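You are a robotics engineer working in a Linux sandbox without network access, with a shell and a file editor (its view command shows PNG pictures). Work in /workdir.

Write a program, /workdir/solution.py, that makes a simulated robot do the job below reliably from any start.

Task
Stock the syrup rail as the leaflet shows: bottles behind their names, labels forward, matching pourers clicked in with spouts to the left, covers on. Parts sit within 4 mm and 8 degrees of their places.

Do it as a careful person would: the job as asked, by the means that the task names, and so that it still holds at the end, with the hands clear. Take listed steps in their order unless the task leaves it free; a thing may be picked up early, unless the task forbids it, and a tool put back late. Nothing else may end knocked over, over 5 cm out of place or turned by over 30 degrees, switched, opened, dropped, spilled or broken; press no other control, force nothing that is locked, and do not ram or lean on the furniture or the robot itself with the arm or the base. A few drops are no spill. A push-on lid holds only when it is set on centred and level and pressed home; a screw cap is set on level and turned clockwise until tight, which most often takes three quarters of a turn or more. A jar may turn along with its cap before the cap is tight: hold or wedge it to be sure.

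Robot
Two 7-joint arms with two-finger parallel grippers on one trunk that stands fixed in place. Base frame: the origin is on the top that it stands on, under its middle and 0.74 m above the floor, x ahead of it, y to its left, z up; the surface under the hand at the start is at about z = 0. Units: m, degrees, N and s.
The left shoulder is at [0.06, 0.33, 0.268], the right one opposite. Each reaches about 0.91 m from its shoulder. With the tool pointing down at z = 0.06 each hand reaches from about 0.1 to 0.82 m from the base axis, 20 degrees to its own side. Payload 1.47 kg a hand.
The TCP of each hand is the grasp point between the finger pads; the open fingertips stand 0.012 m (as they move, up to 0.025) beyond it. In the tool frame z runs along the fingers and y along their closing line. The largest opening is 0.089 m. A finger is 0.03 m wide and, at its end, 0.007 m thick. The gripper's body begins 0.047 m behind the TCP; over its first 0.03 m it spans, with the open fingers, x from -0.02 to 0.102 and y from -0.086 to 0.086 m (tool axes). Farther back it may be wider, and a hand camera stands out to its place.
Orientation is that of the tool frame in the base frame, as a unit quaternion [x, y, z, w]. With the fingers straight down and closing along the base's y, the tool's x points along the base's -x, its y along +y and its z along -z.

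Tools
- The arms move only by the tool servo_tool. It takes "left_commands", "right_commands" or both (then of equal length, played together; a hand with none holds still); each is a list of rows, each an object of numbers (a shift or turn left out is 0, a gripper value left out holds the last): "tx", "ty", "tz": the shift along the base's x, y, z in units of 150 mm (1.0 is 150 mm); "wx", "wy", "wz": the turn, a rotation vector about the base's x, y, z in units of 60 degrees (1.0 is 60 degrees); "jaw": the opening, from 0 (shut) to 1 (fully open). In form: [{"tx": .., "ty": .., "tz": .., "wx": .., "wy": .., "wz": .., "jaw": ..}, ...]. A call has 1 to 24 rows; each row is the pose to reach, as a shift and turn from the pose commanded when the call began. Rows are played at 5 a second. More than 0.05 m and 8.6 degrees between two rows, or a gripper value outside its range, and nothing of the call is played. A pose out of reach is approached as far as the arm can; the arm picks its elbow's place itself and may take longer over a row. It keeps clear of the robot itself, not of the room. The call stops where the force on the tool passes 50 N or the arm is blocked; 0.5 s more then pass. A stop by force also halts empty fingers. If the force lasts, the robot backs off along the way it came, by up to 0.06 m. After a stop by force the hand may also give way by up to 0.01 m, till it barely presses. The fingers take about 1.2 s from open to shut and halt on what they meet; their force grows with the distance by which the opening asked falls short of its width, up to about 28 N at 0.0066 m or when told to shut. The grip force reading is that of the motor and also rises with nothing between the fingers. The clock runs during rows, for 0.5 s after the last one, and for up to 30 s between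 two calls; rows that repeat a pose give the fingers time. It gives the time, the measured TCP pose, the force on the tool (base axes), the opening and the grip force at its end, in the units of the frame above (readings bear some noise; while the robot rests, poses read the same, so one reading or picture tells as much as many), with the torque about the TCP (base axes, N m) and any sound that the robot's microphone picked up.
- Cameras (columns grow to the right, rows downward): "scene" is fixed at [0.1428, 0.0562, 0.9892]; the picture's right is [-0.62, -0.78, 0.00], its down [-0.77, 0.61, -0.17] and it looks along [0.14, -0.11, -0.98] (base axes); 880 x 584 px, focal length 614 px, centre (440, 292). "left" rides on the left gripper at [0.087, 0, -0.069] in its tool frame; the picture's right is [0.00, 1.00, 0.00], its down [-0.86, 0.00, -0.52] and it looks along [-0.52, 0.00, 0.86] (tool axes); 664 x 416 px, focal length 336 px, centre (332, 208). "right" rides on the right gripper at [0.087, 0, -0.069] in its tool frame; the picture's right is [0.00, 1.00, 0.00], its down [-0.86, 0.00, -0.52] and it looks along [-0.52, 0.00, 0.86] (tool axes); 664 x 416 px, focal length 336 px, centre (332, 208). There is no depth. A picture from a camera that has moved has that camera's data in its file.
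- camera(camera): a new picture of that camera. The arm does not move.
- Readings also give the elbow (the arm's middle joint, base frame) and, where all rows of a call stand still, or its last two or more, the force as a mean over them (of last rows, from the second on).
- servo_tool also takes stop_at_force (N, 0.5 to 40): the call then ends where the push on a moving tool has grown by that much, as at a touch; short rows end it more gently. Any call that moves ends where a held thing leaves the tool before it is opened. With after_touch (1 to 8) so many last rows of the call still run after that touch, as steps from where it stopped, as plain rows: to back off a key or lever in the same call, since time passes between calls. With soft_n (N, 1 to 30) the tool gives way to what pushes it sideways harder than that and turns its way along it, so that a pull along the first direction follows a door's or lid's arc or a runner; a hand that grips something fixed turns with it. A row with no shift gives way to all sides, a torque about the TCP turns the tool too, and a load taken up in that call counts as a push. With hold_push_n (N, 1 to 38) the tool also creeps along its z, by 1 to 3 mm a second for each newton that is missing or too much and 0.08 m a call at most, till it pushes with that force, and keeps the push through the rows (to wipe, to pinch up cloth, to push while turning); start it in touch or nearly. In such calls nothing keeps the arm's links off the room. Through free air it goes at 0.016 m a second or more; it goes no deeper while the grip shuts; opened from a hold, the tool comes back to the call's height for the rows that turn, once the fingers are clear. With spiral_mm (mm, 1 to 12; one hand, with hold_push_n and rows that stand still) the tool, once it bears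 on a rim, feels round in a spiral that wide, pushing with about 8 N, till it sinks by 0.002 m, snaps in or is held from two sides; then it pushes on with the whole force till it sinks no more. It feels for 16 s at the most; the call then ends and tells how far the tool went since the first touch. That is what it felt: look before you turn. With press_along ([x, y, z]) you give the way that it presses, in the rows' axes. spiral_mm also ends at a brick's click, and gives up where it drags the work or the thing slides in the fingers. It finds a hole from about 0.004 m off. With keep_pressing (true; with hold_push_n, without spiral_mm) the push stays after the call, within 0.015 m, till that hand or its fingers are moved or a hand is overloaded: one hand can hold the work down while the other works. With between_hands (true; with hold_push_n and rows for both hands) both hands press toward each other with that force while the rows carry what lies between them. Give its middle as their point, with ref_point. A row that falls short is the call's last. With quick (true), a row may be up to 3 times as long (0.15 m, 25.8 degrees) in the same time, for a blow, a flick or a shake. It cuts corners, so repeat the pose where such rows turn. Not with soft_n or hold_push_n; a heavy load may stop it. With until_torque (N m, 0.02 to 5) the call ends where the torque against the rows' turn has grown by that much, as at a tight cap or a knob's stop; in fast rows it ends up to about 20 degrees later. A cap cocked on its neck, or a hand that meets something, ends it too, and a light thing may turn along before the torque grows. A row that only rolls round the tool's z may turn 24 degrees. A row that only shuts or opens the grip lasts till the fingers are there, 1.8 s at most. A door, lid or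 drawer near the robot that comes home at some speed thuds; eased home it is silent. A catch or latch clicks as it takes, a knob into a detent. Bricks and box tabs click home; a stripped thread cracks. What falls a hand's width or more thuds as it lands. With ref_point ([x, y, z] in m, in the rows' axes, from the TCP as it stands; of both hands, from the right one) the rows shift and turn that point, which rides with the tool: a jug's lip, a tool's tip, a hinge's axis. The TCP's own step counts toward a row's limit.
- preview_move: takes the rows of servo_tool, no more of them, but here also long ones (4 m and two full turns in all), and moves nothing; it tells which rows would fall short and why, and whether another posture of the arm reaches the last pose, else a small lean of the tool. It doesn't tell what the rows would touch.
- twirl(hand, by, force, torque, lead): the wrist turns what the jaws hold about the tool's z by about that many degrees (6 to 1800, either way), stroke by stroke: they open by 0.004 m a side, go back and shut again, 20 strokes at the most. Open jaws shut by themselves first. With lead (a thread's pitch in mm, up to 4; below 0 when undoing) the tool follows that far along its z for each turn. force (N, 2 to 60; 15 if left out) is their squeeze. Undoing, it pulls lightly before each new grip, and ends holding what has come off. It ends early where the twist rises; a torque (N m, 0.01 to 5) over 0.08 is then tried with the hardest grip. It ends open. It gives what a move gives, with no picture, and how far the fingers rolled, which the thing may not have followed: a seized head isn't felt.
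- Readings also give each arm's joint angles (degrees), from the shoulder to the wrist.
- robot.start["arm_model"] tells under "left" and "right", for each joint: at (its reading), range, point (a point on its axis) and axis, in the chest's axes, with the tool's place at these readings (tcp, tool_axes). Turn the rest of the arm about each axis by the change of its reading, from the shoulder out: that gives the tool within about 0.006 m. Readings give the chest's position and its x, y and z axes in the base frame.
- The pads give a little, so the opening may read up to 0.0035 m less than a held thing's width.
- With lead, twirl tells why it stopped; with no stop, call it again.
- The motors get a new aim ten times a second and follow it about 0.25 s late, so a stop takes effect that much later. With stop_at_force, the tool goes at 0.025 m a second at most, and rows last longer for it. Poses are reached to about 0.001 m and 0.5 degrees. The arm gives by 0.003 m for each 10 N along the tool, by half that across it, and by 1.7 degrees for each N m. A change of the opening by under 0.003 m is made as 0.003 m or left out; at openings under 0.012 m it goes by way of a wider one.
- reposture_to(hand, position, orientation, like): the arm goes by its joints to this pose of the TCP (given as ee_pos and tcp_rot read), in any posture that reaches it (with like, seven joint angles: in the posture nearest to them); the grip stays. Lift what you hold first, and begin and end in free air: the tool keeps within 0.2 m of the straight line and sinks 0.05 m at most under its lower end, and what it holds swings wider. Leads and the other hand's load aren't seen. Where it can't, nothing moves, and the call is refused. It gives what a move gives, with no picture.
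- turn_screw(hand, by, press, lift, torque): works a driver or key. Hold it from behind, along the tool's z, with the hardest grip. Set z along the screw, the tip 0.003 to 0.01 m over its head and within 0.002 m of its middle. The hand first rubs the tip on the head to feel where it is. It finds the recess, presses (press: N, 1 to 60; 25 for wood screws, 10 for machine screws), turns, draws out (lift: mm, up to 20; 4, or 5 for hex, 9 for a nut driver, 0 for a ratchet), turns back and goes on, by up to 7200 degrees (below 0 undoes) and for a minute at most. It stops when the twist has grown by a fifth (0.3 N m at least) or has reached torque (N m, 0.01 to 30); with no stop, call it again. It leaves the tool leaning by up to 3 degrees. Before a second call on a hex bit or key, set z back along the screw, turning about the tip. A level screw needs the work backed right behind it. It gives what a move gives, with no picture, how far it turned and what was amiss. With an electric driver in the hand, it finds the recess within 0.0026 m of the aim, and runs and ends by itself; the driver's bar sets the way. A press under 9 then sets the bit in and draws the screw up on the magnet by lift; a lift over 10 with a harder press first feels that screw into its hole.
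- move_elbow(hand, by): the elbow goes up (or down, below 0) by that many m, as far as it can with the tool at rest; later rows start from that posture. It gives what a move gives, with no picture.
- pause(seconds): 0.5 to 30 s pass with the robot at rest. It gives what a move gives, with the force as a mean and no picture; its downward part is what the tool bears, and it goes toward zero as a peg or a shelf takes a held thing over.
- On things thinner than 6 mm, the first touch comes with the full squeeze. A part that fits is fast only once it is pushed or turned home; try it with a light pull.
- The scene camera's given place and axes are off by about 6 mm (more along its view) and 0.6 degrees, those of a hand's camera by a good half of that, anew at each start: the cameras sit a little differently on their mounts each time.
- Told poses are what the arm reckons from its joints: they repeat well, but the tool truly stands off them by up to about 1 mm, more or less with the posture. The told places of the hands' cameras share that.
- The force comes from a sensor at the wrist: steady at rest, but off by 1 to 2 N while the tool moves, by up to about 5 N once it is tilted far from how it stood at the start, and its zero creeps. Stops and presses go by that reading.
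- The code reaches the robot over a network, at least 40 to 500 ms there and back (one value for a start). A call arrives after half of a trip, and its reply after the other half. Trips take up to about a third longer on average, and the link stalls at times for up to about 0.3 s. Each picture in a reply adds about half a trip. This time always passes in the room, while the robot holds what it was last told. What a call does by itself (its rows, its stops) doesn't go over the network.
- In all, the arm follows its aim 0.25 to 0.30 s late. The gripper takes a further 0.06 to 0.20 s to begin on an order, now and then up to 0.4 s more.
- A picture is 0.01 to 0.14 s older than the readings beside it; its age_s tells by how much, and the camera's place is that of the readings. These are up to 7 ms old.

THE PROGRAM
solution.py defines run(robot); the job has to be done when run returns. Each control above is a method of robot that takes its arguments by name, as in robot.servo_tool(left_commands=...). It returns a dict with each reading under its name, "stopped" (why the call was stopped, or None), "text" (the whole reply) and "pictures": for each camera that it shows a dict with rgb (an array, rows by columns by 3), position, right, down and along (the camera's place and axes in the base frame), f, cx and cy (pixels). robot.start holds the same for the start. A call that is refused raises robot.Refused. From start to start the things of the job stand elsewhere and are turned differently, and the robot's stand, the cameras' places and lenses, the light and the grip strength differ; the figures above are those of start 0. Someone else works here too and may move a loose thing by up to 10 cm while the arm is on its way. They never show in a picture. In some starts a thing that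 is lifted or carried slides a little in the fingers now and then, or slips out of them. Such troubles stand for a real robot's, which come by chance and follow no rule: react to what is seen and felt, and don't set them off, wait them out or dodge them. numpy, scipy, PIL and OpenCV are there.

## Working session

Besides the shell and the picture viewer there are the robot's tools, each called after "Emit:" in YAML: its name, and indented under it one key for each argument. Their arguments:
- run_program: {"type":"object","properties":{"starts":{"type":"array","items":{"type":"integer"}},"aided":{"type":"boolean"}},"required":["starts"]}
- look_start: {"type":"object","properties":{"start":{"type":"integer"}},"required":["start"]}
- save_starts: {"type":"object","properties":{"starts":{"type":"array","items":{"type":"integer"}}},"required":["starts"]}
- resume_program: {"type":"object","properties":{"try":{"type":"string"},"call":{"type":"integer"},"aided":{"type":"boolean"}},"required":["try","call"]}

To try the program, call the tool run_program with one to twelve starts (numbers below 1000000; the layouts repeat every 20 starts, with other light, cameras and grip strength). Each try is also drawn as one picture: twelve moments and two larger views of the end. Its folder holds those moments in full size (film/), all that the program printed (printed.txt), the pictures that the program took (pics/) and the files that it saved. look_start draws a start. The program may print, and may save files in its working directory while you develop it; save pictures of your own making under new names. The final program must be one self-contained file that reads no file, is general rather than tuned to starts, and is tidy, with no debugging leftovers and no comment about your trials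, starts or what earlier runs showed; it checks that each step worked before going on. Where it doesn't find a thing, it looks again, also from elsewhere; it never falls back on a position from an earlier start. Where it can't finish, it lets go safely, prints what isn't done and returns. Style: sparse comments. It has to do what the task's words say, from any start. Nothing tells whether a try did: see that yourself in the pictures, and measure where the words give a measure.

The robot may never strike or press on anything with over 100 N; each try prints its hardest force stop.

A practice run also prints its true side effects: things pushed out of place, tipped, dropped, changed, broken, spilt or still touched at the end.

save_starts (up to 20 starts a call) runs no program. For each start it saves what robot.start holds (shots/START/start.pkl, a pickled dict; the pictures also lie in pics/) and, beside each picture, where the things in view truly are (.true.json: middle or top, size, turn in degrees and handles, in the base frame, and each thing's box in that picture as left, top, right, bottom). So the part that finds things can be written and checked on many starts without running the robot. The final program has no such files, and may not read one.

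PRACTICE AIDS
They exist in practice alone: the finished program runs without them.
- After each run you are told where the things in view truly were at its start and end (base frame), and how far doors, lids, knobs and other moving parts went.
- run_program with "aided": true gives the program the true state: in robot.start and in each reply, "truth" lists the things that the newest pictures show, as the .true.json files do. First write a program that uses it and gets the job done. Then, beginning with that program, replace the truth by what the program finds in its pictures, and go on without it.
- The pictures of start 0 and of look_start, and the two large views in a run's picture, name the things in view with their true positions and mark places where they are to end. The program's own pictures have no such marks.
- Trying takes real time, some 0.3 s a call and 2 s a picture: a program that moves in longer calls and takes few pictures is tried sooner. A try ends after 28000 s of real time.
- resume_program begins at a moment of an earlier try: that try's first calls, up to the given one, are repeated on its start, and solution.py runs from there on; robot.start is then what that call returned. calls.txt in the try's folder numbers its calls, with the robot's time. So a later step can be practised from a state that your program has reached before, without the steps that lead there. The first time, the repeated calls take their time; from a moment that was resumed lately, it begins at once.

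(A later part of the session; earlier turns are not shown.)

```bash
cd /workdir && cat src/j1.py | sed -n 1,400p
```

```text
TRIES = 4
CLOSE_VIEWS = [(0.085, 0), (0.085, 0.04), (0.14, 0), (0.14, 0.05), (0.14, 0.1), (0.21, 0), (0.21, 0.07), (0.21, 0.14)]


class Thing:
    def __init__(self, shape, syrup, foot):
        self.shape, self.syrup, self.foot = shape, syrup, foot
        self.views = []

    def posts(self):
        return [(*self.foot[:2], radius, self.foot[2] + top) for radius, top in self.shape.bulk]

    def replaces(self, other):
        if self.syrup and (self.shape, self.syrup) == (other.shape, other.syrup):
            return True
        return np.linalg.norm(self.foot - other.foot) < 0.022


class Job:
    HOME, HANDLING_LEANS = LEFT_HOME, range(LEAST_LEAN, MOST_LEAN + 1, 5)
    OVERVIEWS = [(0.38, -0.06, 0.39, 0), (0.34, -0.1, 0.37, -90), (0.42, 0.08, 0.39, -20), (0.26, -0.06, 0.39, 190)]

    def __init__(self, robot):
        self.robot, self.arm = robot, Arm(robot, self.HOME)
        self.mount, self.rail, self.slots = np.zeros(6), None, None
        self.things, self.placed, self.block, self.walls = [], {}, [], []
        self.doubted, self.glimpsed, self.blocked, self.upset, self.last_seen = [], [], [], set(), None
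        self.target, self.held, self.origin = None, None, None

    def look(self):
        return View(self.robot.camera(camera='left')['pictures']['left'], self.mount)

    def remember(self, thing):
        self.things = [other for other in self.things if not thing.replaces(other)] + [thing]

    def posts(self, without=None):
        posts = TRUNK + self.walls
        posts += [post for thing in self.things if thing not in (without, self.held) for post in thing.posts()]
        if self.rail:
            posts += [(*self.rail.at(back, left)[:2], 0.014, RAIL_TOP)
                      for back in (-0.021, 0.021) for left in np.linspace(-0.136, 0.136, 20)]
            # The leaflet leans back behind the rail.
            posts += [(*self.rail.at(10 + back, 0)[:2], 10, top)
                      for back, top in ((0.125, 0.05), (0.145, 0.1), (0.165, 0.17), (0.19, 0.27))]
        return np.array(posts)

    def way(self, pose, start=None, margin=MARGIN):
        """The stops on a clear way to a pose: straight, or else over everything."""
        start = self.arm.pose if start is None else start
        if clearance(np.linspace(start, pose, 24), self.posts()) > margin:
            return [pose]
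        return [raised(start), raised(pose), pose]

    def travel(self, pose):
        for stop in self.way(pose):
            self.arm.move(stop)

    def was_blocked(self, pose):
        """How often the fingers met something when they went down like this."""
        return sum(apart(pose, other) < 0.012 and abs(wrap(2 * (pose[3] - other[3]))) < 50 for other in self.blocked)

    def descend(self, height):
        if self.arm.lower(height, 5) and self.arm.position[2] > height + 0.003:
            self.blocked.append(self.arm.pose)
            raise Setback('the fingers met something on the way down')

    def choose(self, position, wish, gripped=None, depth=0.0, aside=0.0, leans=LEANS):
        """A pose at a position, headed near a wish, with room and reach for the hand down to a depth."""
        posts, options, refused = self.posts(gripped), [], []
        for turn in np.arange(-180, 180, 5):
            pose = posed(position + aside * unit(wish + turn), wish + turn, leans)
            if pose is not None and raised(pose)[2] > TRAVEL - 0.003:
                low = shifted(pose, -depth * UP)
                room = clearance(np.vstack([np.linspace(low, pose, 3), np.linspace(pose, raised(pose), 5)]), posts)
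                if room > -0.003:
                    cost = abs(turn) + 2 * pose[4] + 15000 * max(MARGIN - room, 0) + 300 * self.was_blocked(pose)
                    options.append((cost, pose, low))
        for _, pose, low in sorted(options, key=itemgetter(0)):
            if all(abs(pose[3] - heading) > 14 for heading in refused):
                if self.arm.reaches(self.way(pose) + [low]):
                    DEV.say('    choose', pose, 'wish', round(wrap(wish)), 'room', round(clearance(np.linspace(low, pose, 3), posts) * 1e3), refused) if depth or refused else 0  #DEV
                    return pose
                refused.append(pose[3])
        raise Astray('the hand has no room or reach')

    def look_from(self, position, heading):
        """A view from a position, or from as near to it as the arm gets; None if it has no way there."""
        for pull in np.arange(0, 0.35, 0.02):
            pose = posed(position - pull * unit(outward(position)), heading, [0])
            if pose is not None:
                if clearance(pose[None], self.posts()) < MARGIN or not self.arm.reaches(self.way(pose)):
                    break
                self.travel(pose)
                return self.look()
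        return None

    def overviews(self):
        views = (self.look_from(np.array(pose[:3]), pose[3]) for pose in self.OVERVIEWS)
        return (view for view in views if view)

    def survey(self, view, shape):
        """The loose things of a shape in a view, the likeliest first."""
        found, posts = [], np.array(TRUNK + [post for thing in self.placed.values() for post in thing.posts()])
        for syrup in [s for s in SYRUPS if (shape.name, s) not in self.placed] if shape.tint else [None]:
            hits = [(fit, Thing(shape, syrup, foot)) for fit, foot in search(view, shape, self.rail.middle, syrup)
                    if fit > shape.least_fit and not hidden(foot + 0.03 * UP, view.position, posts)
                    and all(apart(foot, place) > 0.01 for place in self.doubted)]
            found += hits[:1 if syrup else 4]
        for _, thing in found:
            self.remember(thing)
        DEV.survey(found, self)  #DEV
        return [thing for _, thing in found]

    def rail_views(self, rail):
        places = ((0, 0.08, 0.28, 0), (0, -0.06, 0.28, -90), (-0.07, 0, 0.3, 190))
        views = (self.look_from(np.r_[rail.at(back, left)[:2], height], rail.turn + heading)
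                 for back, left, height, heading in places)
        return [view for view in views if view]

    def prepare(self):
        """Clear the right arm away, find the rail, calibrate the camera on it and read its names."""
        for heading in (self.arm.pose[3], -60):
            self.arm.move(np.array([0.4, 0.12, 0.39, heading, 0, 0]))
        self.arm.jaws(OPENING)
        park_right_arm(self.robot)
        for overview in self.overviews():
            rail, fit = find_rail(overview)
            DEV.say('rail', rail.middle, rail.turn, fit)  #DEV
            if fit > 0.6:
                break
        else:
            raise Setback('the rail was not found')
        views = [overview] + self.rail_views(rail)
        self.mount, self.rail = calibrate(views, rail)
        self.last_seen, self.walls = self.rail.middle, [(*self.rail.at(0, -10.44)[:2], 10, 1)]
        DEV.calibrated(self, views)  #DEV
        self.slots = self.rail.names(views[-1])
        for left in (0.05, -0.05):
            if not self.slots:
                view = self.look_from(self.rail.at(-0.09, left) + 0.22 * UP, self.rail.turn + 200)
                self.slots = view and self.rail.names(view)
        if not self.slots:
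            raise Setback('the names on the rail could not be read')
        for shape in (BOTTLE, POURER, COVER):
            self.survey(overview, shape)
        self.block = [(*thing.foot[:2], 0.03, 0.034) for thing in self.things if thing.shape is POURER]

    def wanted(self, thing, shape, syrup):
        return thing.shape is shape and thing.syrup in (syrup, None) and thing not in self.placed.values()

    def seek(self, shape, syrup):
        """Look round where a loose thing was last seen, then over the whole board.

        Gives the thing if it stands free, and else its lie.
        """
        upset, syrup, studied = shape.name in self.upset, syrup if shape.tint else None, []
        known = [thing.foot for thing in self.things if self.wanted(thing, shape, syrup)] or [self.last_seen]
        near = np.r_[np.mean(known, axis=0)[:2], 0.31]
        nearby = (self.look_from(near + 0.03 * unit(heading), heading)
                  for heading in outward(near) + np.array([-45, 50, 135, -130]))
        for view in filter(None, chain(nearby, self.overviews())):
            found = [thing for thing in self.survey(view, shape) if self.wanted(thing, shape, syrup)]
            if found and not (upset and (shape is COVER or self.crowded(found[0]))):
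                return found[0]
            suspects = chain((thing.foot + 0.02 * UP for thing in found), self.suspects(view, shape, syrup))
            lie = upset and next(filter(None, (self.study(hub, shape, syrup, studied) for hub in suspects)), None)
            if lie:
                thing = Thing(shape, syrup, lie.hub - FALLEN[shape.name].hub * UP)
                self.things = [other for other in self.things
                               if not (self.wanted(other, shape, syrup) and thing.replaces(other))]
                if lie.tilt or self.crowded(thing):
                    return lie
                self.remember(thing)
                return thing
        self.last_seen, self.doubted = near, []
        self.things = [thing for thing in self.things if not self.wanted(thing, shape, syrup)]
        self.upset.add(shape.name)
        raise Astray(f'the {shape.name} was not found')

    def find(self, shape, syrup):
        """A loose thing that stands free; one that has fallen is stood up."""
        laid = np.zeros(3)
        for _ in range(2 * TRIES):
            found = self.seek(shape, syrup)
            if isinstance(found, Thing):
                return found
            # The two ends of a lying cover look alike, but those of one that stood upside down are known.
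            if slanted(found.azimuth, found.tilt) @ laid < -0.8:
                found = found._replace(azimuth=found.azimuth + 180)
            laid = self.right(FALLEN[shape.name], found) * (found.tilt == 180)
        raise Setback(f'the {shape.name} could not be stood up')

    def crowded(self, thing):
        """Whether the hand can't take a standing thing from above."""
        with suppress(Setback):
            self.approach(thing, outward(thing.foot))
            return False
        return True

    def suspects(self, view, shape, syrup):
        """Places in a view where a fallen thing may lie, the likeliest first; a faint cover must show twice."""
        lies = search_fallen(view, FALLEN[shape.name], self.rail.middle, np.vstack([self.posts(), *self.block]), syrup)
        DEV.say('  fallen?', [(round(lie.fit, 2), lie.hub[:2]) for lie in lies if lie.fit > .3])  #DEV
        before, self.glimpsed = self.glimpsed, self.glimpsed + [lie.hub for lie in lies if lie.fit > 0.42]
        for lie in sorted(lies, key=lambda lie: -lie.fit):
            again = any(apart(lie.hub, hub) < 0.016 for hub in before)
            if lie.fit > (0.35 if syrup else 0.5 if again else 0.68):
                yield lie.hub

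    def study(self, hub, shape, syrup, studied):
        """How a thing stands or lies near a place that was not studied yet; None if it is not there."""
        if any(apart(hub, other) < 0.02 for other in studied):
            return None
        studied.append(hub)
        fallen, views = FALLEN[shape.name], self.close_views(hub)
        DEV.say('    views', len(views), hub) if len(views) < 2 else 0  #DEV
        if len(views) < 2:
            return None
        foot, fit = locate(views, shape, np.r_[hub[:2], 0], 0.02, (0, 0.006, 0.012, 0.018))
        # Upside down, a cover shows much the same outline, but seems to float.
        floating = foot[2] - self.rail.ground(foot)
        if fit < 0.58:
            lie = locate_fallen(views, fallen, hub)
        elif shape is COVER and floating > 0.0043:
            lie = Lie(fit, foot + (fallen.hub - floating) * UP, 0, 180)
        else:
            lie = Lie(fit, foot + fallen.hub * UP, 0, 0)
        DEV.lie(shape, syrup, lie, views)  #DEV
        if lie.fit > fallen.least_fit and all(coloured(view, lie.hub[None], syrup) for view in views):
            return lie
        return None

    def close_views(self, hub):
        """Two views of a place near the ground, with nothing in the way."""
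        posts, views = self.posts(), []
        others = posts[apart(posts, hub) > 0.015] + [0, 0, 0.008, 0.008]
        headings = outward(hub) + np.array(sorted(range(-150, 151, 25), key=lambda twist: abs(abs(twist) - 40)))
        for (distance, aside), lean, heading in product(CLOSE_VIEWS, (0, 15, 30), headings):
            pose = posed(hub - distance * slanted(heading, 180 - lean) + aside * unit(heading), heading, [lean], 0.25)
            if len(views) < 2 and pose is not None and clearance(np.linspace(pose, raised(pose), 5), posts) > MARGIN:
                eye = pose[:3] + tool_axes(pose) @ CAMERA
                if (all(apart(eye, view.position) > 0.1 for view in views)
                        and not hidden(hub, eye, others) and self.arm.reaches(self.way(pose))):
                    self.travel(pose)
                    views.append(self.look())
        if views:
            self.arm.withdraw()
        return views

    def bench(self):
        """The place in front of the rail with most room for the hand to swing."""
        def room(spot):
            poses = np.array([[*spot[:2], 0.035, self.rail.turn + heading, lean, 0]
                              for heading, lean in ((-70, LEAST_LEAN), (-100, LEAST_LEAN), (-80, 0), (-80, 50))])
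            return min(clearance(poses, posts, 0.06), 0.025)

        posts = np.vstack([self.posts(), *self.block])
        spots = [self.rail.at(back, left) for left in (0, 0.04, -0.04, 0.08, -0.08) for back in (-0.14, -0.12)]
        return max(spots, key=room)

    def stance(self, hub, heading, lean, opening, posts, asides=(0,)):
        """A pose that has a hub between the pads, and a cost for its lack of room; None if there is none."""
        options = []
        for aside in asides:
            pose = posed(hub - 0.006 * slanted(heading, 180 - lean) + aside * unit(float(heading)), heading, [lean])
            if pose is not None:
                centres = hand_centres(pose[None], opening)[0]
                lift = max(0.004 - (centres[:, 2] - HAND[:, 3] - self.rail.ground(centres)).min(), 0)
                pose = shifted(pose, lift * UP)
                room = clearance(np.linspace(pose, at_height(pose, HOVER), 7), posts, opening)
                cost = lean ** 2 / 40 + 8000 * (lift + abs(aside) / 2) + 15000 * max(0.007 - room, 0)
                if lift < 0.007 and room > -0.003:
                    options.append((cost + 500 * self.was_blocked(pose), pose))
        return min(options, key=itemgetter(0), default=None)

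    def handlings(self, fallen, lie):
        """Ways to take a fallen thing to the bench, as (grip, rest, opening); those that raise it most come first.

        Leaning the hand raises it. What can't be raised is laid down along the rail, where it can be.
        """
        posts, bench, options = np.vstack([self.posts(), *self.block]), self.bench(), []
        holds = product([lie.azimuth], fallen.skews) if lie.tilt % 180 else product(range(0, 180, 15), [0])
        tilts = {tilt for tilt in (0, fallen.slack, fallen.tilts[0], lie.tilt) if tilt <= lie.tilt}
        for (azimuth, skew), side, lean, tilt in product(holds, (1, -1), self.HANDLING_LEANS, tilts):
            end, offset, kept = lean + side * (lie.tilt - tilt), skew + 90 * (1 - side), tilt == lie.tilt
            if not self.HANDLING_LEANS[0] <= end <= self.HANDLING_LEANS[-1] or (skew and not kept):
                continue
            crest = fallen.crest if skew > 45 else 0
            opening = fallen.girth + 0.018 + (0 if crest else 0.022 * abs(np.sin(np.radians(skew))))
            grip = self.stance(lie.hub + crest * UP, azimuth + offset, lean, opening, posts,
                               (0, -0.006, 0.006) if skew else (0,))
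            sink = (np.array(fallen.profile) - [0, fallen.hub]) @ [np.sin(np.radians(tilt)), -np.cos(np.radians(tilt))]
            hub = np.r_[bench[:2], BOARD_TOP + sink.max() + crest]
            for turn in (0, 25, -25, 50, -50) if grip else ():
                rest = self.stance(hub, self.rail.turn - 80 + turn + offset, end, opening, posts)
                if rest:
                    cost = 1.3 * grip[0] + rest[0] + abs(skew) + abs(turn) + 3 * tilt + 150 * kept + 1e4 * crest
                    options.append((cost, grip[1], rest[1], opening))
        return [option[1:] for option in sorted(options, key=itemgetter(0))]

    def low_way(self, grip, rest):
        """The stops between two poses near the ground, as low as the room in front of the rail allows."""
        posts, start, goal = self.posts(), at_height(grip, HOVER), at_height(rest, HOVER)
        least = min(clearance(np.array([start, goal]), posts) - 0.004, 0.02)
        aisle = np.r_[self.rail.at(-0.15, (start[:3] - self.rail.middle) @ self.rail.left)[:2], start[2:]]
        upright = [np.r_[pose[:4], 10, 0] for pose in (aisle, goal)]
        for corners in ([], [aisle], upright, [aisle, *upright]):
            stops = [start, *corners, goal]
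            if clearance(np.vstack([np.linspace(a, b, 16) for a, b in zip(stops, stops[1:])]), posts) > least:
                return stops
        return [start, raised(start), raised(goal), goal]

    def right(self, fallen, lie):
        """Take a fallen thing one step toward standing; gives the way its top then points."""
        @cache
        def reached(*pose):
            return arm.reaches(self.way(at_height(pose, HOVER)) + [np.array(pose)])

        arm, options = self.arm, self.handlings(fallen, lie)
        for grip, rest, opening in islice((o for o in options if reached(*o[0]) and reached(*o[1])), 40):
            there, across = self.way(at_height(grip, HOVER)), self.low_way(grip, rest) + [shifted(rest, 0.015 * UP)]
            if arm.reaches(there + [grip] + across + [rest]):
                break
        else:
            raise Astray('the hand has no room or reach for what has fallen')
        DEV.say('  right', grip, rest, round(opening, 3), len(there), len(across))  #DEV
        self.last_seen = lie.hub
        arm.jaws(opening)
        for stop in there + [at_height(grip, 0.09)]:
            arm.move(stop)
        self.descend(grip[2])
        arm.jaws(0)
        width = arm.width
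        DEV.say('    gripped', width, arm.position)  #DEV
        try:
            for stop in across:
                if arm.width < 0.001:
                    raise Setback('what has fallen is not in the fingers')
                arm.move(stop, step=0.025)
        finally:
            self.last_seen = arm.position
            if arm.width > 0.001:
                arm.lower(rest[2] - 0.006, 5, step=0.003)
            DEV.say('    rested', arm.width, arm.position)  #DEV
            arm.jaws(max(opening, min(width + 0.016, FULL_OPENING)))
            arm.move(at_height(arm.pose, HOVER), step=0.02)
            arm.jaws(OPENING)
        arm.withdraw()
        return tool_axes(rest) @ tool_axes(grip).T @ slanted(lie.azimuth, lie.tilt)

    def observe(self, thing, heading, aside=0.0):
        """Take one more view of a thing from just above it, and correct its place."""
        shape, first = thing.shape, not thing.views
        self.travel(self.choose(thing.foot + (shape.bulk[-1][1] + 0.04) * UP, heading, aside=aside))
        thing.views.append(self.look())
        reach, depths = (0.01, (-0.012, -0.006, 0, 0.006)) if first else (0.003, (-0.003, 0, 0.003))
        foot, _ = locate(thing.views, shape, thing.foot, reach, depths)
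        fit = locate(thing.views[-1:], shape, foot, 0.0014, free_height=False)[1]
        DEV.located('observe', thing, foot, fit, self)  #DEV
        if fit < shape.least_fit - (0 if first else 0.14):
            self.doubted.append(thing.foot)
            raise Setback(f'the {shape.name} is not where it was expected')
        thing.foot = foot

    def inspect(self, thing):
        """Two fresh views of a thing that stands in the rail."""
        thing.views = []
        for heading in sorted(self.rail.turn + np.array([-205, -125]), key=lambda h: abs(h - self.arm.pose[3])):
            self.observe(thing, heading, aside=0.02)

    def label(self, bottle):
        """The bearing of a bottle's label, looking from more sides till an end of it shows."""
        for side in (1, -1, 1):
            angle, ends = label_bearing(bottle.views, bottle.foot)
            if ends and len(bottle.views) > 1:
                break
            self.observe(bottle, angle + side * (-45 if wrap(angle - outward(bottle.foot)) > 0 else 45))
        return label_bearing(bottle.views, bottle.foot)[0]

    def label_error(self, bottle):
        return DEV.angle('label', bottle, wrap(self.rail.turn + 180 - self.label(bottle)))  #DEV
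        return wrap(self.rail.turn + 180 - self.label(bottle))

    def bottle_error(self, pourer):
        """The label's error, as the views of the pourer on that bottle show it."""
        angle, ends = label_bearing(pourer.views, np.r_[pourer.foot[:2], BOTTLE.seat])
        DEV.angle(f'label{ends}', self.placed['bottle', pourer.syrup], wrap(self.rail.turn + 180 - angle))  #DEV
        return wrap(self.rail.turn + 180 - angle) if ends else 0.0

    def spout_error(self, pourer):
        return DEV.angle('spout', pourer, wrap(self.rail.turn + 90 - spout_bearing(pourer.views, pourer.foot)))  #DEV
        return wrap(self.rail.turn + 90 - spout_bearing(pourer.views, pourer.foot))

    def approach(self, thing, wish, least_lean=0):
        above, leans = thing.shape.bulk[-1][1] + 0.03, LEANS[LEANS >= least_lean]
        return self.choose(thing.foot + above * UP, wish, thing, above - thing.shape.pinch, leans=leans)

    def grip(self, thing, wish, least_lean=0):
```

```bash
cd /workdir && cat src/j1.py | sed -n 400,730p
```

```text
    def grip(self, thing, wish, least_lean=0):
        arm, shape = self.arm, thing.shape
        self.travel(self.approach(thing, wish, least_lean))
        self.descend(thing.foot[2] + shape.pinch)
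        foot, fit = locate([self.look()], shape, thing.foot, 0.005, free_height=False)
        DEV.located('around', thing, foot, fit, self)  #DEV
        if fit < 0.3 or apart(foot, thing.foot) > 0.004:
            raise Setback(f'the {shape.name} is not between the fingers')
        arm.jaws(0)
        if abs(arm.width - shape.width) > 0.004:
            raise Setback(f'the fingers did not close on the {shape.name}')

    def check_grip(self):
        if abs(self.arm.width - self.held.shape.width) > 0.005:
            raise Setback(f'the {self.held.shape.name} slipped out of the fingers')

    def release(self, thing):
        self.arm.jaws(OPENING)
        self.held = None
        self.arm.move(raised(self.arm.pose, thing.foot[2] + thing.shape.bulk[-1][1] + 0.03), step=0.02)

    def lane(self, goal):
        """A low way for a held bottle, as its foot's height and the corners.

        Should it slip, its fall is short, but long enough to clear the fingers, which would drag it over.
        """
        posts, start = self.posts(), self.arm.position
        corners = [self.rail.at(back, left) for back in (-0.15, -0.12, -0.095, -0.078, -0.069, -0.04)
                   for left in np.arange(-0.28, 0.2, 0.02)]
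        gate = goal - max((goal - self.rail.middle) @ self.rail.back + 0.076, 0) * self.rail.back
        for height, end in ((BOARD_TOP + 0.035, gate), (RAIL_TOP + 0.025, goal)):
            if start[2] < height + BOTTLE.pinch + 0.02:
                way = route(start, end, corners, BOTTLE.bulk[0][0], posts[posts[:, 3] > height - 0.008])
                if way:
                    return height, way
        return 0.18, [goal[:2]]

    def low_stops(self, goal):
        """Stops that take a small thing just over the other loose ones to the free board in front of its place."""
        posts, start = self.posts(), raised(self.arm.pose, self.held.shape.bulk[-1][1] + 0.028 + self.held.shape.pinch)
        lefts = (np.array([start[:3], goal]) - self.rail.middle) @ self.rail.left
        least = min(clearance(start[None], posts) - 0.002, MARGIN)
        for back, twist in product((-0.12, -0.14, -0.16), (start[3] - outward(start), 0, -30, 30)):
            corners = [self.rail.at(back, left) for left in np.clip(lefts, -0.19, 0.19)]
            stops = [start] + [np.r_[corner[:2], start[2], outward(corner) + twist, start[4:]] for corner in corners]
            poses = np.vstack([np.linspace(a, b, 12) for a, b in zip(stops, stops[1:] + [raised(stops[-1])])])
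            if clearance(poses, posts) > least and self.arm.reaches(stops):
                return stops
        return []

    def carry(self, pose):
        """Take what the hand holds to a pose: a bottle between the others, and all else over them."""
        arm, shape = self.arm, self.held.shape
        if shape is not BOTTLE and arm.pose[2] < 0.15 < pose[2]:
            for stop in self.low_stops(pose[:3]):
                DEV.say('    low', stop)  #DEV
                arm.move(stop, step=0.025)
                self.check_grip()
        height, way = self.lane(pose[:3]) if shape is BOTTLE else (0.24, [pose[:2]])
        DEV.say('    route', np.array(way).ravel(), height)  #DEV
        height += shape.pinch
        over, twist = raised(pose, height), arm.pose[3] - outward(arm.pose)
        stops = [raised(arm.pose, height)]
        stops += [np.r_[corner, height, outward(corner) + twist, over[4:]] for corner in way]
        for stop in stops + [np.r_[way[-1], height, over[3:]], np.r_[way[-1], over[2:]], over, pose]:
            arm.move(stop, step=0.025)
            self.check_grip()

    def aim(self, syrup):
        """Line the held thing up over its place; gives the pads' height when it is home."""
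        arm, shape, view = self.arm, self.held.shape, self.look()
        foot, fit = locate_held(view, shape, arm.position, arm.pose[3])
        DEV.located('held', self.held, foot, fit, self); DEV.inhand(self, foot)  #DEV
        if fit < 0.3:
            raise Setback(f'the {shape.name} is not straight in the fingers')
        if shape is BOTTLE:
            empty = [self.slots[s] for s in SYRUPS if s != syrup and (shape.name, s) not in self.placed]
            rail = refit_rail([view], self.rail, empty, (3, 2))
            place, fit = rail.hole(self.slots[syrup]), rail.fit(view, empty)
        else:
            base = self.base(shape, syrup)
            place, fit = locate([view], base.shape, base.foot, 0.003, free_height=False)
        DEV.say('    target', (place - self.place(shape, syrup))[:2] * 1e3, round(fit, 2), 'shift', (place - foot)[:2] * 1e3)  #DEV
        if fit < 0.25:
            raise Setback(f'the place for the {shape.name} is not where it was expected')
        home = shape.seat + arm.position[2] - foot[2]
        arm.move(shifted(arm.pose, np.r_[(place - foot)[:2], 0]), step=0.005)
        return home

    def base(self, shape, syrup):
        return self.placed[BOTTLE.name if shape is POURER else POURER.name, syrup]

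    def place(self, shape, syrup):
        spot = self.rail.hole(self.slots[syrup]) if shape is BOTTLE else self.base(shape, syrup).foot
        return np.r_[spot[:2], shape.seat]

    def set_down(self, syrup):
        """Lower the held thing into its place, feeling for the opening if it lands on the rim."""
        arm, shape = self.arm, self.held.shape
        above = arm.pose[2]
        for feel in (False, False, True):
            home = self.aim(syrup)
            touched = arm.lower(home - 0.008, 5)
            DEV.say('    down', touched, round((arm.position[2] - home) * 1e3, 1), arm.push, arm.width)  #DEV
            self.check_grip()
            if feel and arm.position[2] > home + 0.006:
                arm.read(self.robot.servo_tool(left_commands=[{}] * 3, hold_push_n=8, spiral_mm=4,
                                               press_along=[0, 0, -1]), resync=True)
                arm.lower(home - 0.008, 3)
            if touched and arm.position[2] < home + 0.006:
                return
            arm.move(at_height(arm.pose, above), step=0.02)
        raise Setback(f'the {shape.name} did not go into its place')

    def transfer(self, thing, syrup):
        shape, place, self.target = thing.shape, self.place(thing.shape, syrup), thing
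        self.observe(thing, self.arm.pose[3])
        if shape is BOTTLE:
            turn = self.label_error(thing)
        else:
            self.observe(thing, outward(thing.foot) + (40 if self.arm.pose[3] < outward(thing.foot) else -40))
            turn = self.spout_error(thing) if shape is POURER else outward(place) - outward(thing.foot)
        above, depth = np.r_[place[:2], shape.entry + shape.pinch + 0.025], shape.entry + 0.025 - shape.seat
        under = thing if shape is BOTTLE else self.base(shape, syrup)
        # Share the turn between the two ends of the wrist's range, and lean as far as the place needs.
        self.grip(thing, outward(thing.foot) - wrap(turn - outward(place) + outward(thing.foot)) / 2,
                  self.choose(above, outward(place), under, depth)[4])
        self.held, self.origin = thing, self.arm.pose
        pose = self.choose(above, self.origin[3] + turn, under, depth, leans=self.origin[4:5])
        self.arm.move(shifted(self.arm.pose, 0.025 * UP), step=0.0125)
        self.carry(pose)
        self.set_down(syrup)
        thing.foot, self.target = place, None
        self.release(thing)

    def covered(self, place):
        """Whether a cover shows at a place; being clear, it may do so from one side only."""
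        for heading in (-125, -60, -205):
            self.travel(self.choose(place + 0.095 * UP, self.rail.turn + heading, aside=0.02))
            fit = locate([self.look()], SEATED_COVER, place, 0.002, free_height=False)[1]
            DEV.say('    covered', round(fit, 2))  #DEV
            if fit > 0.45:
                return True
        return False

    def arrived(self, shape, syrup):
        """Whether a thing is seen to sit in its place."""
        place = self.place(shape, syrup)
        thing = Thing(shape, syrup, place)
        if shape is COVER:
            seen = self.covered(place)
        else:
            try:
                self.inspect(thing)
                seen = np.linalg.norm(thing.foot - place) < 0.0045
            except Setback:
                seen = False
        if seen:
            self.remember(thing)
            self.placed[shape.name, syrup] = thing
        return seen

    def bring(self, shape, syrup):
        if self.origin is not None and self.arrived(shape, syrup):
            return
        self.transfer(self.find(shape, syrup), syrup)
        if not self.arrived(shape, syrup):
            raise Setback(f'the {shape.name} does not sit in its place')

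    def turn(self, thing, error, tolerance):
        """Turn a thing where it stands till its error is within a tolerance."""
        if len(thing.views) < 2:
            self.inspect(thing)
        for _ in range(TRIES):
            by = error(thing)
            if abs(by) <= tolerance:
                return
            thing.views = []
            self.grip(thing, outward(thing.foot) + np.clip(-60, -140 - min(by, 0), 140 - max(by, 0)))
            self.arm.move(shifted(self.arm.pose, np.zeros(3), by))
            self.release(thing)
            self.inspect(thing)
        raise Setback(f'the {thing.shape.name} did not turn to its bearing')

    def click(self, pourer):
        arm = self.arm
        self.turn(pourer, lambda thing: self.spout_error(thing) - self.bottle_error(thing), 3)
        pourer.views = []
        self.grip(pourer, self.rail.turn - 90)
        unloaded = arm.push
        clicked = arm.press(42)
        if not clicked:
            # A pourer that is fast lifts its bottle.
            arm.move(shifted(arm.pose, 0.006 * UP), step=0.003)
            clicked = unloaded - arm.weigh() > 2
            arm.lower(arm.pose[2] - 0.01, 5)
        self.release(pourer)
        if not clicked:
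            raise Setback('the pourer did not click in')

    def stand_up(self):
        """Hold a pourer that hangs by its spout upright, low over a free part of the board."""
        arm, spot = self.arm, self.bench()
        arm.move(raised(arm.pose, 0.29), step=0.02)
        for height in (0.29, 0.11):
            arm.move(np.r_[spot[:2], height, outward(spot), 0, 0], step=0.02)
        foot, fit = locate([self.look()], POURER, arm.position - POURER.pinch * UP, 0.012,
                           np.arange(-0.036, -0.008, 0.006), free_height=False)
        sway = -np.degrees(np.arctan2((foot - arm.position) @ unit(arm.pose[3] + 90), 0.025))
        DEV.located('hanging', self.held, foot, fit, self); DEV.say('    sway', sway)  #DEV
        if fit > 0.35:
            arm.move(np.r_[arm.pose[:5], sway])
        DEV.shot(self.held)  #DEV

    def recover(self):
        """Set down what the hand still holds, open it and rise."""
        arm, thing = self.arm, self.held
        for _ in range(2):
            with suppress(Setback):
                if thing and abs(arm.width - thing.shape.width) < 0.005:
                    self.carry(shifted(self.origin, 0.025 * UP))
                elif thing and thing.shape is POURER and arm.width > 0.002:
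                    self.stand_up()
                break
        if thing:
            if arm.width > 0.002:
                arm.lower(BOARD_TOP + 0.02, 5)
            self.upset.add(thing.shape.name)
        if self.target:
            self.last_seen = arm.position if thing else self.target.foot
            self.things = [other for other in self.things if other is not self.target]
        arm.jaws(OPENING)
        self.target = self.held = None
        with suppress(self.robot.Refused):
            arm.withdraw()

    def retry(self, step, *arguments):
        misses = 0
        for _ in range(2 * TRIES):
            try:
                return step(*arguments)
            except (Setback, self.robot.Refused) as setback:
                reason, misses = str(setback), misses + isinstance(setback, Astray)
                DEV.say('SETBACK', reason, 'width', self.arm.width, self.arm.pose); held = self.held; DEV.shot(held)  #DEV
                self.recover()
                DEV.shot(held)  #DEV
                if misses == 2:
                    raise
        raise Setback(reason)

    def fetch(self, shape, syrup):
        """Have the right hand take a stray thing to the bench."""
        self.travel(ASIDE)
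        helper = Helper(self)
        helper.arm.go_home()
        with suppress(Setback):
            helper.retry(helper.prepare)
            helper.retry(helper.bring, shape, syrup)
            self.last_seen, self.doubted = MIRROR * helper.last_seen, []
        self.things = [thing for thing in self.things if not self.wanted(thing, shape, syrup)]
        self.upset.add(shape.name)
        DEV.mirror(None)  #DEV
        park_right_arm(self.robot)

    def supply(self, shape, syrup):
        self.doubted, self.glimpsed, self.origin = [], [], None
        for _ in range(2):
            with suppress(Astray):
                return self.retry(self.bring, shape, syrup)
            self.fetch(shape, syrup)
        return self.retry(self.bring, shape, syrup)

    def stock(self, shape, syrup):
        DEV.step(self, shape, syrup)  #DEV
        self.supply(shape, syrup)
        thing = self.placed[shape.name, syrup]
        if shape is BOTTLE:
            self.retry(self.turn, thing, self.label_error, 3)
        elif shape is POURER:
            self.retry(self.click, thing)
            # Once clicked in, the pourer turns its bottle along.
            self.retry(self.turn, thing, lambda thing: (self.spout_error(thing) + self.bottle_error(thing)) / 2, 2)


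class Helper(Job):
    """The job in a mirror, for the right hand; it moves things as they stand or lie."""
    HOME, HANDLING_LEANS = RIGHT_HOME, range(-20, 21, 5)
    OVERVIEWS = [(0.42, 0.12, 0.39, -20), (0.38, 0.24, 0.39, -90)]

    def __init__(self, job):
        super().__init__(Mirror(job.robot))
        self.rail = Rail(*(MIRROR * job.rail.middle)[:2], -job.rail.turn)
        self.placed = {key: Thing(thing.shape, thing.syrup, MIRROR * thing.foot) for key, thing in job.placed.items()}
        self.things = [*self.placed.values()] + [Thing(thing.shape, thing.syrup, MIRROR * thing.foot)
                                                 for thing in job.things if thing not in job.placed.values()]
        self.block, self.walls = ([(x, -y, radius, top) for x, y, radius, top in posts]
                                  for posts in (job.block, job.walls + [(*ASIDE[:2], 0.14, 1)]))
        self.last_seen, self.upset = self.rail.at(-0.03, 0.24), set(FALLEN)
        self.empty = [3 - slot for syrup, slot in job.slots.items() if (BOTTLE.name, syrup) not in job.placed]
        DEV.mirror(self)  #DEV

    def prepare(self):
        self.arm.jaws(OPENING)
        views = [*islice(self.overviews(), 1)] + self.rail_views(self.rail)
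        self.mount, self.rail = calibrate(views, self.rail, self.empty)
        DEV.calibrated(self, views)  #DEV
        if len(views) < 3 or min(self.rail.fit(view, self.empty) for view in views) < 0.3:
            raise Astray('the rail is not where it was expected')

    def crowded(self, thing):
        return thing.shape is not BOTTLE

    def bring(self, shape, syrup):
        found = self.seek(shape, syrup)
        if isinstance(found, Lie):
            self.right(FALLEN[shape.name], found)


def run(robot):
    job = Job(robot)
    steps = [(shape, syrup) for shape in (BOTTLE, POURER, COVER) for syrup in SYRUPS]
    try:
        job.prepare()
        while steps:
            job.stock(*steps[0])
            steps.pop(0)
        job.travel(ASIDE)
    except (Setback, robot.Refused) as setback:
        with suppress(Setback, robot.Refused):
            job.recover()
        print(f'Stopped because {setback}. Not done:', ', '.join(f'{syrup} {shape.name}' for shape, syrup in steps))
```

```bash
cd /workdir && cat src/v1.py src/v2.py
```

```text
"""Stock the syrup rail: bottles, then pourers, then covers.

The left hand does the job; the right one only fetches what has strayed out of its reach.
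Lengths are in metres, angles in degrees. A thing's place is the middle of its foot.
"""
from collections import namedtuple
from contextlib import suppress
from functools import cache
from itertools import chain, islice, product
from operator import itemgetter

import cv2
import numpy as np
from scipy.optimize import least_squares, linear_sum_assignment
from scipy.spatial.transform import Rotation

UP = np.array([0.0, 0.0, 1.0])
BOARD_TOP = 0.012
RAIL_TOP, RAIL_LENGTH, RAIL_WIDTH = 0.062, 0.2922, 0.0679
HOLE_RADIUS, HOLE_PITCH = 0.0259, 0.070

# Hue, hue tolerance and least saturation of each syrup and its pourer, in the leaflet's order.
SYRUPS = {'honey': (38, 16, 0.54), 'grenadine': (-2, 18, 0.36),
          'mint': (138, 35, 0.26), 'violet': (262, 30, 0.26)}

# rims: (radius, height, angles from and to, either side of the camera); walls: (radius, from, to);
# tint: (radius, height) of rings that show the syrup's colour; bulk: (radius, top) for clearance;
# rest, entry, seat: the foot's height when loose, when it first meets its place, and when home;
# pinch, width: where it is gripped; least_fit: how well its outline must fit in a search.
Shape = namedtuple('Shape', 'name rims walls tint bulk rest entry seat pinch width least_fit')
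BOTTLE = Shape('bottle',
               rims=[(0.0139, 0.1363, 0, 180), (0.0093, 0.1356, 0, 180), (0.025, 0.003, 0, 75)],
               walls=[(0.025, 0.008, 0.055)],
               tint=[(0.019, 0.088), (0.019, 0.078), (0.008, 0.05)],
               bulk=[(0.025, 0.1), (0.014, 0.136)],
               rest=BOARD_TOP, entry=RAIL_TOP, seat=0.020, pinch=0.127, width=0.0267, least_fit=0.4)
POURER = Shape('pourer',
               rims=[(0.0174, 0.0188, 0, 75), (0.0174, 0.0208, 75, 120), (0.0132, 0.0299, 0, 150)],
               walls=[],
               tint=[(0.015, 0.0205), (0.009, 0.03)],
               bulk=[(0.018, 0.03), (0.0125, 0.07)],
               rest=0.016, entry=0.156, seat=0.138, pinch=0.0355, width=0.0267, least_fit=0.58)
COVER = Shape('cover',
              rims=[(0.0149, 0.0517, 0, 180), (0.0151, 0.0003, 0, 90)],
              walls=[(0.015, 0.005, 0.04)],
              tint=[],
              bulk=[(0.0175, 0.054)],
              rest=BOARD_TOP, entry=0.208, seat=0.159, pinch=0.039, width=0.0325, least_fit=0.58)
SQUEEZED_COVER = COVER._replace(walls=[], rims=[(0.0169, 0.0003, 0, 30), (0.0165, 0.0003, 30, 60),
                                                (0.0156, 0.0003, 60, 90), (0.0142, 0.0517, 60, 150)])
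SEATED_COVER = COVER._replace(rims=[(0.0159, 0.0517, 30, 90), (0.015, 0.0517, 90, 180)], walls=[(0.0155, 0.015, 0.05)])


def wrap(angle):
    return (angle + 180.0) % 360.0 - 180.0


def unit(angle):
    angle = np.radians(angle)
    return np.stack([np.cos(angle), np.sin(angle), np.zeros_like(angle)], axis=-1)


def bearing(vector):
    return float(np.degrees(np.arctan2(vector[1], vector[0])))


def apart(a, b):
    return np.linalg.norm(np.asarray(a)[..., :2] - np.asarray(b)[..., :2], axis=-1)


def ramp(value, low, high):
    return np.clip((value - low) / (high - low), 0.0, 1.0)


def arc(centre, radius, angles):
    return centre + radius * unit(angles), unit(angles + 90)


def segment(a, b, count):
    shares = (np.arange(count)[:, None] + 0.5) / count
    return a + (b - a) * shares, np.tile((b - a) / np.linalg.norm(b - a), (count, 1))


def joined(curves):
    return tuple(np.vstack(part) for part in zip(*curves))


def grid(centre, reach, step, yreach=None):
    xs, ys = (np.arange(-round(r / step), round(r / step) + 1) * step for r in (reach, yreach or reach))
    return centre + np.stack(np.meshgrid(xs, ys, [0.0], indexing='ij'), axis=-1).reshape(-1, 3)


class View:
    """A picture with its camera, whose told place is corrected by a mount error."""

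    def __init__(self, picture, mount):
        u, _, v = np.linalg.svd(np.column_stack([picture['right'], picture['down'], picture['along']]))
        self.told = np.array(picture['position'], float), u @ v
        self.focal = picture['f']
        self.middle = np.array([picture['cx'], picture['cy']]) - 0.5
        self.remount(mount)

        self.image = cv2.GaussianBlur(picture['rgb'].astype(np.float32), (0, 0), 0.8)
        self.size = np.array(self.image.shape[1::-1])
        gx, gy = (cv2.Sobel(self.image, cv2.CV_32F, *order, scale=0.25) for order in ((1, 0), (0, 1)))
        xx, yy, xy = (cv2.GaussianBlur(g.sum(axis=2), (0, 0), 0.7) for g in (gx * gx, gy * gy, gx * gy))
        self.grain = max(1.5, float(np.sqrt(np.percentile(xx + yy, 25))))
        self.sharp = np.dstack([xx - yy, 2 * xy]) / (xx + yy + (2.5 * self.grain) ** 2)[..., None]
        self.soft = cv2.GaussianBlur(self.sharp, (0, 0), 1.2)

        hue, saturation, value = cv2.split(cv2.cvtColor(self.image / 255, cv2.COLOR_RGB2HSV))
        self.tints = {syrup: (ramp(-abs(wrap(hue - middle)), -spread - 6, -spread + 6) * ramp(value, 0.06, 0.14)
                              * ramp(saturation, least - 0.07, least + 0.07)).astype(np.float32)
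                      for syrup, (middle, spread, least) in SYRUPS.items()}

    def remount(self, mount):
        position, axes = self.told
        self.position = position + axes @ mount[:3]
        self.axes = axes @ Rotation.from_rotvec(mount[3:]).as_matrix()

    def pixels(self, points):
        local = (points - self.position) @ self.axes
        return self.middle + self.focal * local[..., :2] / np.maximum(local[..., 2:], 1e-3)

    def shows(self, points, border=4):
        pixels = self.pixels(points)
        return np.all((pixels > border) & (pixels < self.size - 1 - border), axis=-1)

    def sample(self, layer, pixels):
        flat = pixels.reshape(-1, 2).astype(np.float32)
        padded = np.pad(flat, ((0, -len(flat) % 1024), (0, 0))).reshape(-1, 1024, 2)
        values = cv2.remap(layer, padded, None, cv2.INTER_LINEAR)
        return values.reshape(-1, *layer.shape[2:])[:len(flat)].reshape(pixels.shape[:-1] + layer.shape[2:])

    def frame(self, points, tangents):
        """Pixels of curve points, and the curve's normals there."""
        pixels = self.pixels(points)
        along = self.pixels(points + 1e-4 * tangents) - pixels
        return pixels, along[..., ::-1] * [-1, 1] / (np.linalg.norm(along, axis=-1, keepdims=True) + 1e-12)

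    def agreement(self, points, tangents, soft=False):
        """1 where an edge runs along the curve, -1 where one crosses it, 0 where there is none."""
        pixels, normals = self.frame(points, tangents)
        field = self.sample(self.soft if soft else self.sharp, pixels)
        x, y = normals[..., 0], normals[..., 1]
        return field[..., 0] * (x * x - y * y) + field[..., 1] * 2 * x * y

    def edges(self, points, tangents, window):
        """The strongest edge within so many pixels across each curve point, its normal and weight."""
        pixels, normals = self.frame(points, tangents)
        offsets = np.arange(-window - 1, window + 1.01, 0.5)
        across = pixels[:, None] + normals[:, None] * offsets[:, None]
        along = (normals[:, ::-1] * [1, -1])[:, None]
        profile = sum(self.sample(self.image, across + k * along) for k in range(-2, 3)) / 5
        slope = 2 * np.linalg.norm(profile[:, 2:] - profile[:, :-2], axis=2)
        best = np.argmax(slope[:, 1:-1], axis=1) + 1
        before, peak, after = (slope[np.arange(len(best)), best + k] for k in (-1, 0, 1))
        shift = offsets[best + 1] + 0.25 * (before - after) / np.minimum(before - 2 * peak + after, -1e-6)
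        clear = (peak >= np.maximum(before, after)) & self.shows(points, window + 4)
        weight = clear * ramp(peak, self.grain, 4 * self.grain)
        return pixels + normals * np.where(clear, shift, 0)[:, None], normals, weight


def snap(views, curves, guess, windows, prior=0.0):
    """Adjust parameters till curves(view, parameters) lie on the edges that the views show."""
    value = guess = np.array(guess, float)
    for window in windows:
        found = [view.edges(*curves(view, value), window) for view in views]

        def misses(trial):
            parts = [prior * (trial - guess)]
            for view, (pixels, normals, weight) in zip(views, found):
                points = curves(view, trial)[0]
                parts.append(((view.pixels(points) - pixels) * normals).sum(axis=1) * weight)
            return np.concatenate(parts)

        value = least_squares(misses, value, loss='cauchy', f_scale=window / 4, x_scale=1e-3, max_nfev=20).x
    return value


def outline(shape, view, feet, spacing=7.5):
    """Points and tangents of the edges that a shape shows to a view, for one foot or many."""
    feet = feet[..., None, :]
    toward = view.position - feet
    facing = np.degrees(np.arctan2(toward[..., 1], toward[..., 0]))
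    points, tangents = [], []
    for side in (-1, 1):
        for radius, height, start, end in shape.rims:
            angles = facing + side * np.arange(start + spacing / 2, end, spacing)
            points.append(feet + height * UP + radius * unit(angles))
            tangents.append(unit(angles + 90))
        for radius, low, high in shape.walls:
            grazing = np.degrees(np.arccos(radius / np.maximum(apart(view.position, feet), radius)))
            heights = np.linspace(low, high, int(90 / spacing))[:, None]
            points.append(feet + radius * unit(facing + side * grazing) + heights * UP)
            tangents.append(np.broadcast_to(UP, points[-1].shape))
    return np.concatenate(points, axis=-2), np.concatenate(tangents, axis=-2)


def likeness(views, shape, feet, rough=False):
    """How well the shape's outline fits at each foot: 1 at best, about 0 by chance."""
    return np.mean([view.agreement(*outline(shape, view, feet, 22.5 if rough else 7.5), soft=rough).mean(axis=-1)
                    for view in views], axis=0)


def tinted(view, rings, feet, syrup):
    """The share of a syrup's colour on rings (radius, height) round each foot."""
    points = np.vstack([height * UP + radius * unit(np.arange(0.0, 360, 45)) for radius, height in rings])
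    return view.sample(view.tints[syrup], view.pixels(feet[..., None, :] + points)).mean(axis=-1)


def peaks(places, scores, count, spacing):
    found, scores = [], scores.copy()
    while len(found) < count and scores.max() > 0:
        found.append(places[np.argmax(scores)])
        scores[apart(places, found[-1]) < spacing] = 0
    return found


def locate(views, shape, near, reach, depths=(0.0,), free_height=True):
    """The shape's foot within reach of a guess, and how well it fits there."""
    feet = np.vstack([grid(near + depth * UP, reach, 0.0014) for depth in depths])
    rough = likeness(views, shape, feet, rough=True)
    feet = np.vstack([grid(foot, 0.0012, 0.0006) for foot in feet[np.argsort(-rough)[:8]]])
    foot = feet[np.argmax(likeness(views, shape, feet))]
    foot = snap(views, lambda view, at: outline(shape, view, at), foot, (2.5, 1.5),
                prior=np.array([1, 1, 300 if free_height else 3e4]))
    return foot, float(likeness(views, shape, foot))


def locate_held(view, shape, pads, heading):
    """The foot of a thing in the fingers, which may have slid down them, and how well it fits."""
    model = SQUEEZED_COVER if shape is COVER else shape
    fits = {slide: locate([view], model, pads - (shape.pinch + slide) * UP, 0.003, free_height=False)
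            for slide in np.arange(0, 0.021, 0.004)}
    slide = max(fits, key=lambda slide: fits[slide][1] - 4 * slide)
    foot, fit = fits[slide]
    # One view leaves the depth vague, so go along the ray to where the thing is under the pads.
    ray = foot + 0.7 * shape.pinch * UP - view.position
    off = (foot - pads) @ unit(heading)
    return foot - ray * min((off - np.clip(off, 0, 0.001)) / (ray @ unit(heading)), -slide / ray[2]), fit


def search(view, shape, middle, syrup=None):
    """The likeliest places of a loose thing round a middle, as (fit, foot), the best first."""
    feet = grid(np.r_[middle[:2], shape.rest], 0.3, 0.003, 0.45)
    feet = feet[view.shows(feet + shape.bulk[0][1] * UP, 8)]
    if not len(feet):
        return []
    if syrup is None:
        scores = np.concatenate([likeness([view], shape, part, rough=True)
                                 for part in np.array_split(feet, len(feet) // 4000 + 1)])
        guesses, reach = peaks(feet, scores, 8, 0.022), 0.003
    else:
        halo = [(shape.bulk[0][0] + 0.012, shape.tint[0][1])]
        scores = tinted(view, shape.tint, feet, syrup) - 0.6 * tinted(view, halo, feet, syrup) - 0.3
        guesses, reach = peaks(feet, scores, 5, 0.022), 0.014
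    found = []
    for guess in guesses:
        foot, fit = locate([view], shape, guess, reach, free_height=False)
        if syrup is None or tinted(view, shape.tint, foot, syrup) > 0.35:
            found.append((fit, foot))
    found.sort(key=lambda entry: -entry[0])
    return [entry for i, entry in enumerate(found) if all(apart(entry[1], f[1]) > 0.025 for f in found[:i])]


class Rail:
    """The rail's top: its middle, and the bearing from its front toward its back."""

    def __init__(self, x, y, turn):
        self.middle, self.turn = np.array([x, y, RAIL_TOP]), turn
        self.back, self.left = unit(turn), unit(turn + 90)

    def at(self, back, left):
        return self.middle + back * self.back + left * self.left

    def hole(self, slot):
        """The top of a hole; slots count from the left."""
        return self.at(0, (1.5 - slot) * HOLE_PITCH)

    def ground(self, points):
        """The height of the board, or of the table beside it, under points."""
        local = (points - self.at(-0.045, 0)) @ np.column_stack([self.back, self.left])
        return BOARD_TOP * np.all(abs(local) < [0.166, 0.296], axis=-1)

    def curves(self, slots=range(4), spacing=7.5):
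        corners = [self.at(a * RAIL_WIDTH / 2, b * RAIL_LENGTH / 2)
                   for a, b in ((-1, -1), (1, -1), (1, 1), (-1, 1), (-1, -1))]
        sides = [segment(a, b, int(apart(a, b) * 1300 / spacing)) for a, b in zip(corners, corners[1:])]
        return joined(sides + [arc(self.hole(slot), HOLE_RADIUS, np.arange(0, 360, spacing)) for slot in slots])

    def fit(self, view, slots=range(4)):
        points, tangents = self.curves(slots)
        return float(view.agreement(points, tangents).sum() / max(view.shows(points).sum(), 40))

    def names(self, view):
        """The slot of each syrup by the colours of the name plates, or None if they are not clear."""
        plate = (np.linspace(-0.018, 0.018, 9)[:, None, None] * self.left
                 + np.linspace(-0.018, -0.008, 4)[:, None] * UP - RAIL_WIDTH / 2 * self.back)
        shares = np.array([[view.sample(view.tints[syrup], view.pixels(self.hole(slot) + plate)).mean()
                            for slot in range(4)] for syrup in SYRUPS])
        rows, slots = linear_sum_assignment(shares, maximize=True)
        return dict(zip(SYRUPS, slots)) if np.sort(shares[rows, slots])[1] > 0.3 else None


def find_rail(view):
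    """The likeliest rail in a view, and how well it fits."""
    step = 0.002
    xs, ys = np.arange(0.05, 0.7, step), np.arange(-0.55, 0.45, step)
    plane = np.stack(np.meshgrid(xs, ys, [RAIL_TOP], indexing='ij'), axis=-1)[:, :, 0]
    straight, diagonal = (view.agreement(plane, unit(angle), soft=True).astype(np.float32) for angle in (0.0, 45.0))
    best = (-np.inf,)
    for turn in np.arange(-40, 40.1, 2):
        points, tangents = Rail(0, 0, turn).curves()
        rows, columns = (np.round(points[:, :2] / step).astype(int) + 80).T
        doubled = 2 * np.arctan2(tangents[:, 1], tangents[:, 0])
        scores = 0
        for layer, weights in ((straight, np.cos(doubled)), (diagonal, np.sin(doubled))):
            kernel = np.zeros((161, 161), np.float32)
            np.add.at(kernel, (rows, columns), weights)
            scores = scores + cv2.filter2D(layer, -1, kernel, borderType=cv2.BORDER_CONSTANT)
        i, j = np.unravel_index(np.argmax(scores), scores.shape)
        best = max(best, (scores[i, j], xs[i], ys[j], turn))
    rail = refit_rail([view], Rail(*best[1:]), range(4), (5, 3, 2))
    return rail, rail.fit(view)


def refit_rail(views, rail, slots, windows):
    def placed(value):
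        return Rail(value[0], value[1], np.degrees(value[2]))

    guess = [*rail.middle[:2], np.radians(rail.turn)]
    return placed(snap(views, lambda view, value: placed(value).curves(slots), guess, windows, prior=1.0))


def calibrate(views, rail, slots=range(4)):
    """The camera's mount error and the rail's place, from views of the rail and its empty slots."""
    def curves(view, value):
        view.remount(value[:6])
        return Rail(value[6], value[7], np.degrees(value[8])).curves(slots)

    guess = [0] * 6 + [*rail.middle[:2], np.radians(rail.turn)]
    value = snap(views, curves, guess, (14, 10, 6, 4, 2, 2), prior=10.0)
    for view in views:
        view.remount(value[:6])
    return value[:6], Rail(value[6], value[7], np.degrees(value[8]))


def spout_outline(view, foot, angles):
    """Edges of a pourer's bent tube, its tip and its vent pin, for one spout bearing or many."""
    out = unit(np.asarray(angles, float))[..., None, :]
    bend, tip = foot + 0.0515 * UP, foot + 0.0683 * UP + 0.0094 * out
    along = (tip - bend) / np.linalg.norm(tip - bend, axis=-1, keepdims=True)
    shares = np.linspace(0.2, 0.95, 12)[:, None]
    spine = bend + (tip - bend) * shares
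    across = np.cross(along, view.position - spine)
    across *= (0.003 - 0.0007 * shares) / np.linalg.norm(across, axis=-1, keepdims=True)
    ring = np.arange(0.0, 360, 30)
    curves = [(spine + across, along), (spine - across, along),
              arc(tip, 0.0022, ring), arc(foot + 0.0376 * UP - 0.0079 * out, 0.0012, ring)]
    return tuple(np.concatenate([np.broadcast_to(curve[k], spine.shape) for curve in curves], axis=-2) for k in (0, 1))


def spout_bearing(views, foot):
    """Where a pourer's spout points."""
    angles = np.arange(-180, 180, 2.0)
    scores = np.mean([view.agreement(*spout_outline(view, foot, angles)).mean(axis=-1) for view in views], axis=0)

    def curves(view, value):
        return joined([outline(POURER, view, value[:3], 15), spout_outline(view, value[:3], value[3] * 6000)])

    guess = [*foot, angles[np.argmax(scores)] / 6000]
    value = snap(views, curves, guess, (2, 1.5, 1.5), prior=np.array([500, 500, 3000, 1]))
    return float(wrap(value[3] * 6000))


def label_bearing(views, foot):
    """Where a bottle's label faces, and how many of its two ends were seen.

    The label is a pale field in a strongly coloured frame.
    """
    step, half = 0.5, 59.0
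    angles = np.arange(0, 360, step)
    heights = np.r_[0.0512, np.linspace(0.0565, 0.0715, 9), 0.0772]
    points = foot + 0.0252 * unit(angles) + heights[:, None, None] * UP

    def rolled(values, by):
        return np.roll(values, -round(by / step), axis=-1)

    def contrast(a, b):
        return (a - b) / (a + b + 10)

    field, ends, slopes = np.zeros(len(angles)), np.zeros((2, len(angles))), np.zeros(len(angles))
    for view in views:
        facing = abs(wrap(angles - bearing(view.position - foot)))
        weight = ramp(-facing, -62, -42) * view.shows(points).all(axis=0)
        pale = view.sample(view.image, view.pixels(points)).min(axis=-1)
        inner = np.percentile(pale[1:-1], 75, axis=0)
        framed = ramp(contrast(inner, np.maximum(pale[0], pale[-1])), 0.08, 0.22)
        field += weight * (framed - 0.4)
        band = pale[1:-1].mean(axis=0)
        for k, side in enumerate((-1, 1)):
            inside, border = rolled(band, -side * 3), rolled(band, side * 2.5)
            ending = rolled(framed, -side * 6) * (1 - rolled(framed, side * 6))
            ends[k] += rolled(weight * ending * ramp(contrast(inside, border), 0.05, 0.25), side * half)
            slopes += rolled(weight * contrast(rolled(band, -side), rolled(band, side)), side * half)
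    covered = sum(rolled(field, by) for by in np.arange(-half, half, step)) * step
    best = np.argmax(covered + 15 * ends.sum(axis=0))
    near = (best + np.arange(-10, 11)) % len(angles)
    seen = int((ends[:, near].max(axis=1) > 0.4).sum())
    if seen:
        return float(wrap(angles[near[np.argmax(slopes[near])]])), seen
    likely = np.exp((covered - covered.max()) / 4)
    return bearing(likely @ unit(angles)), 0
```

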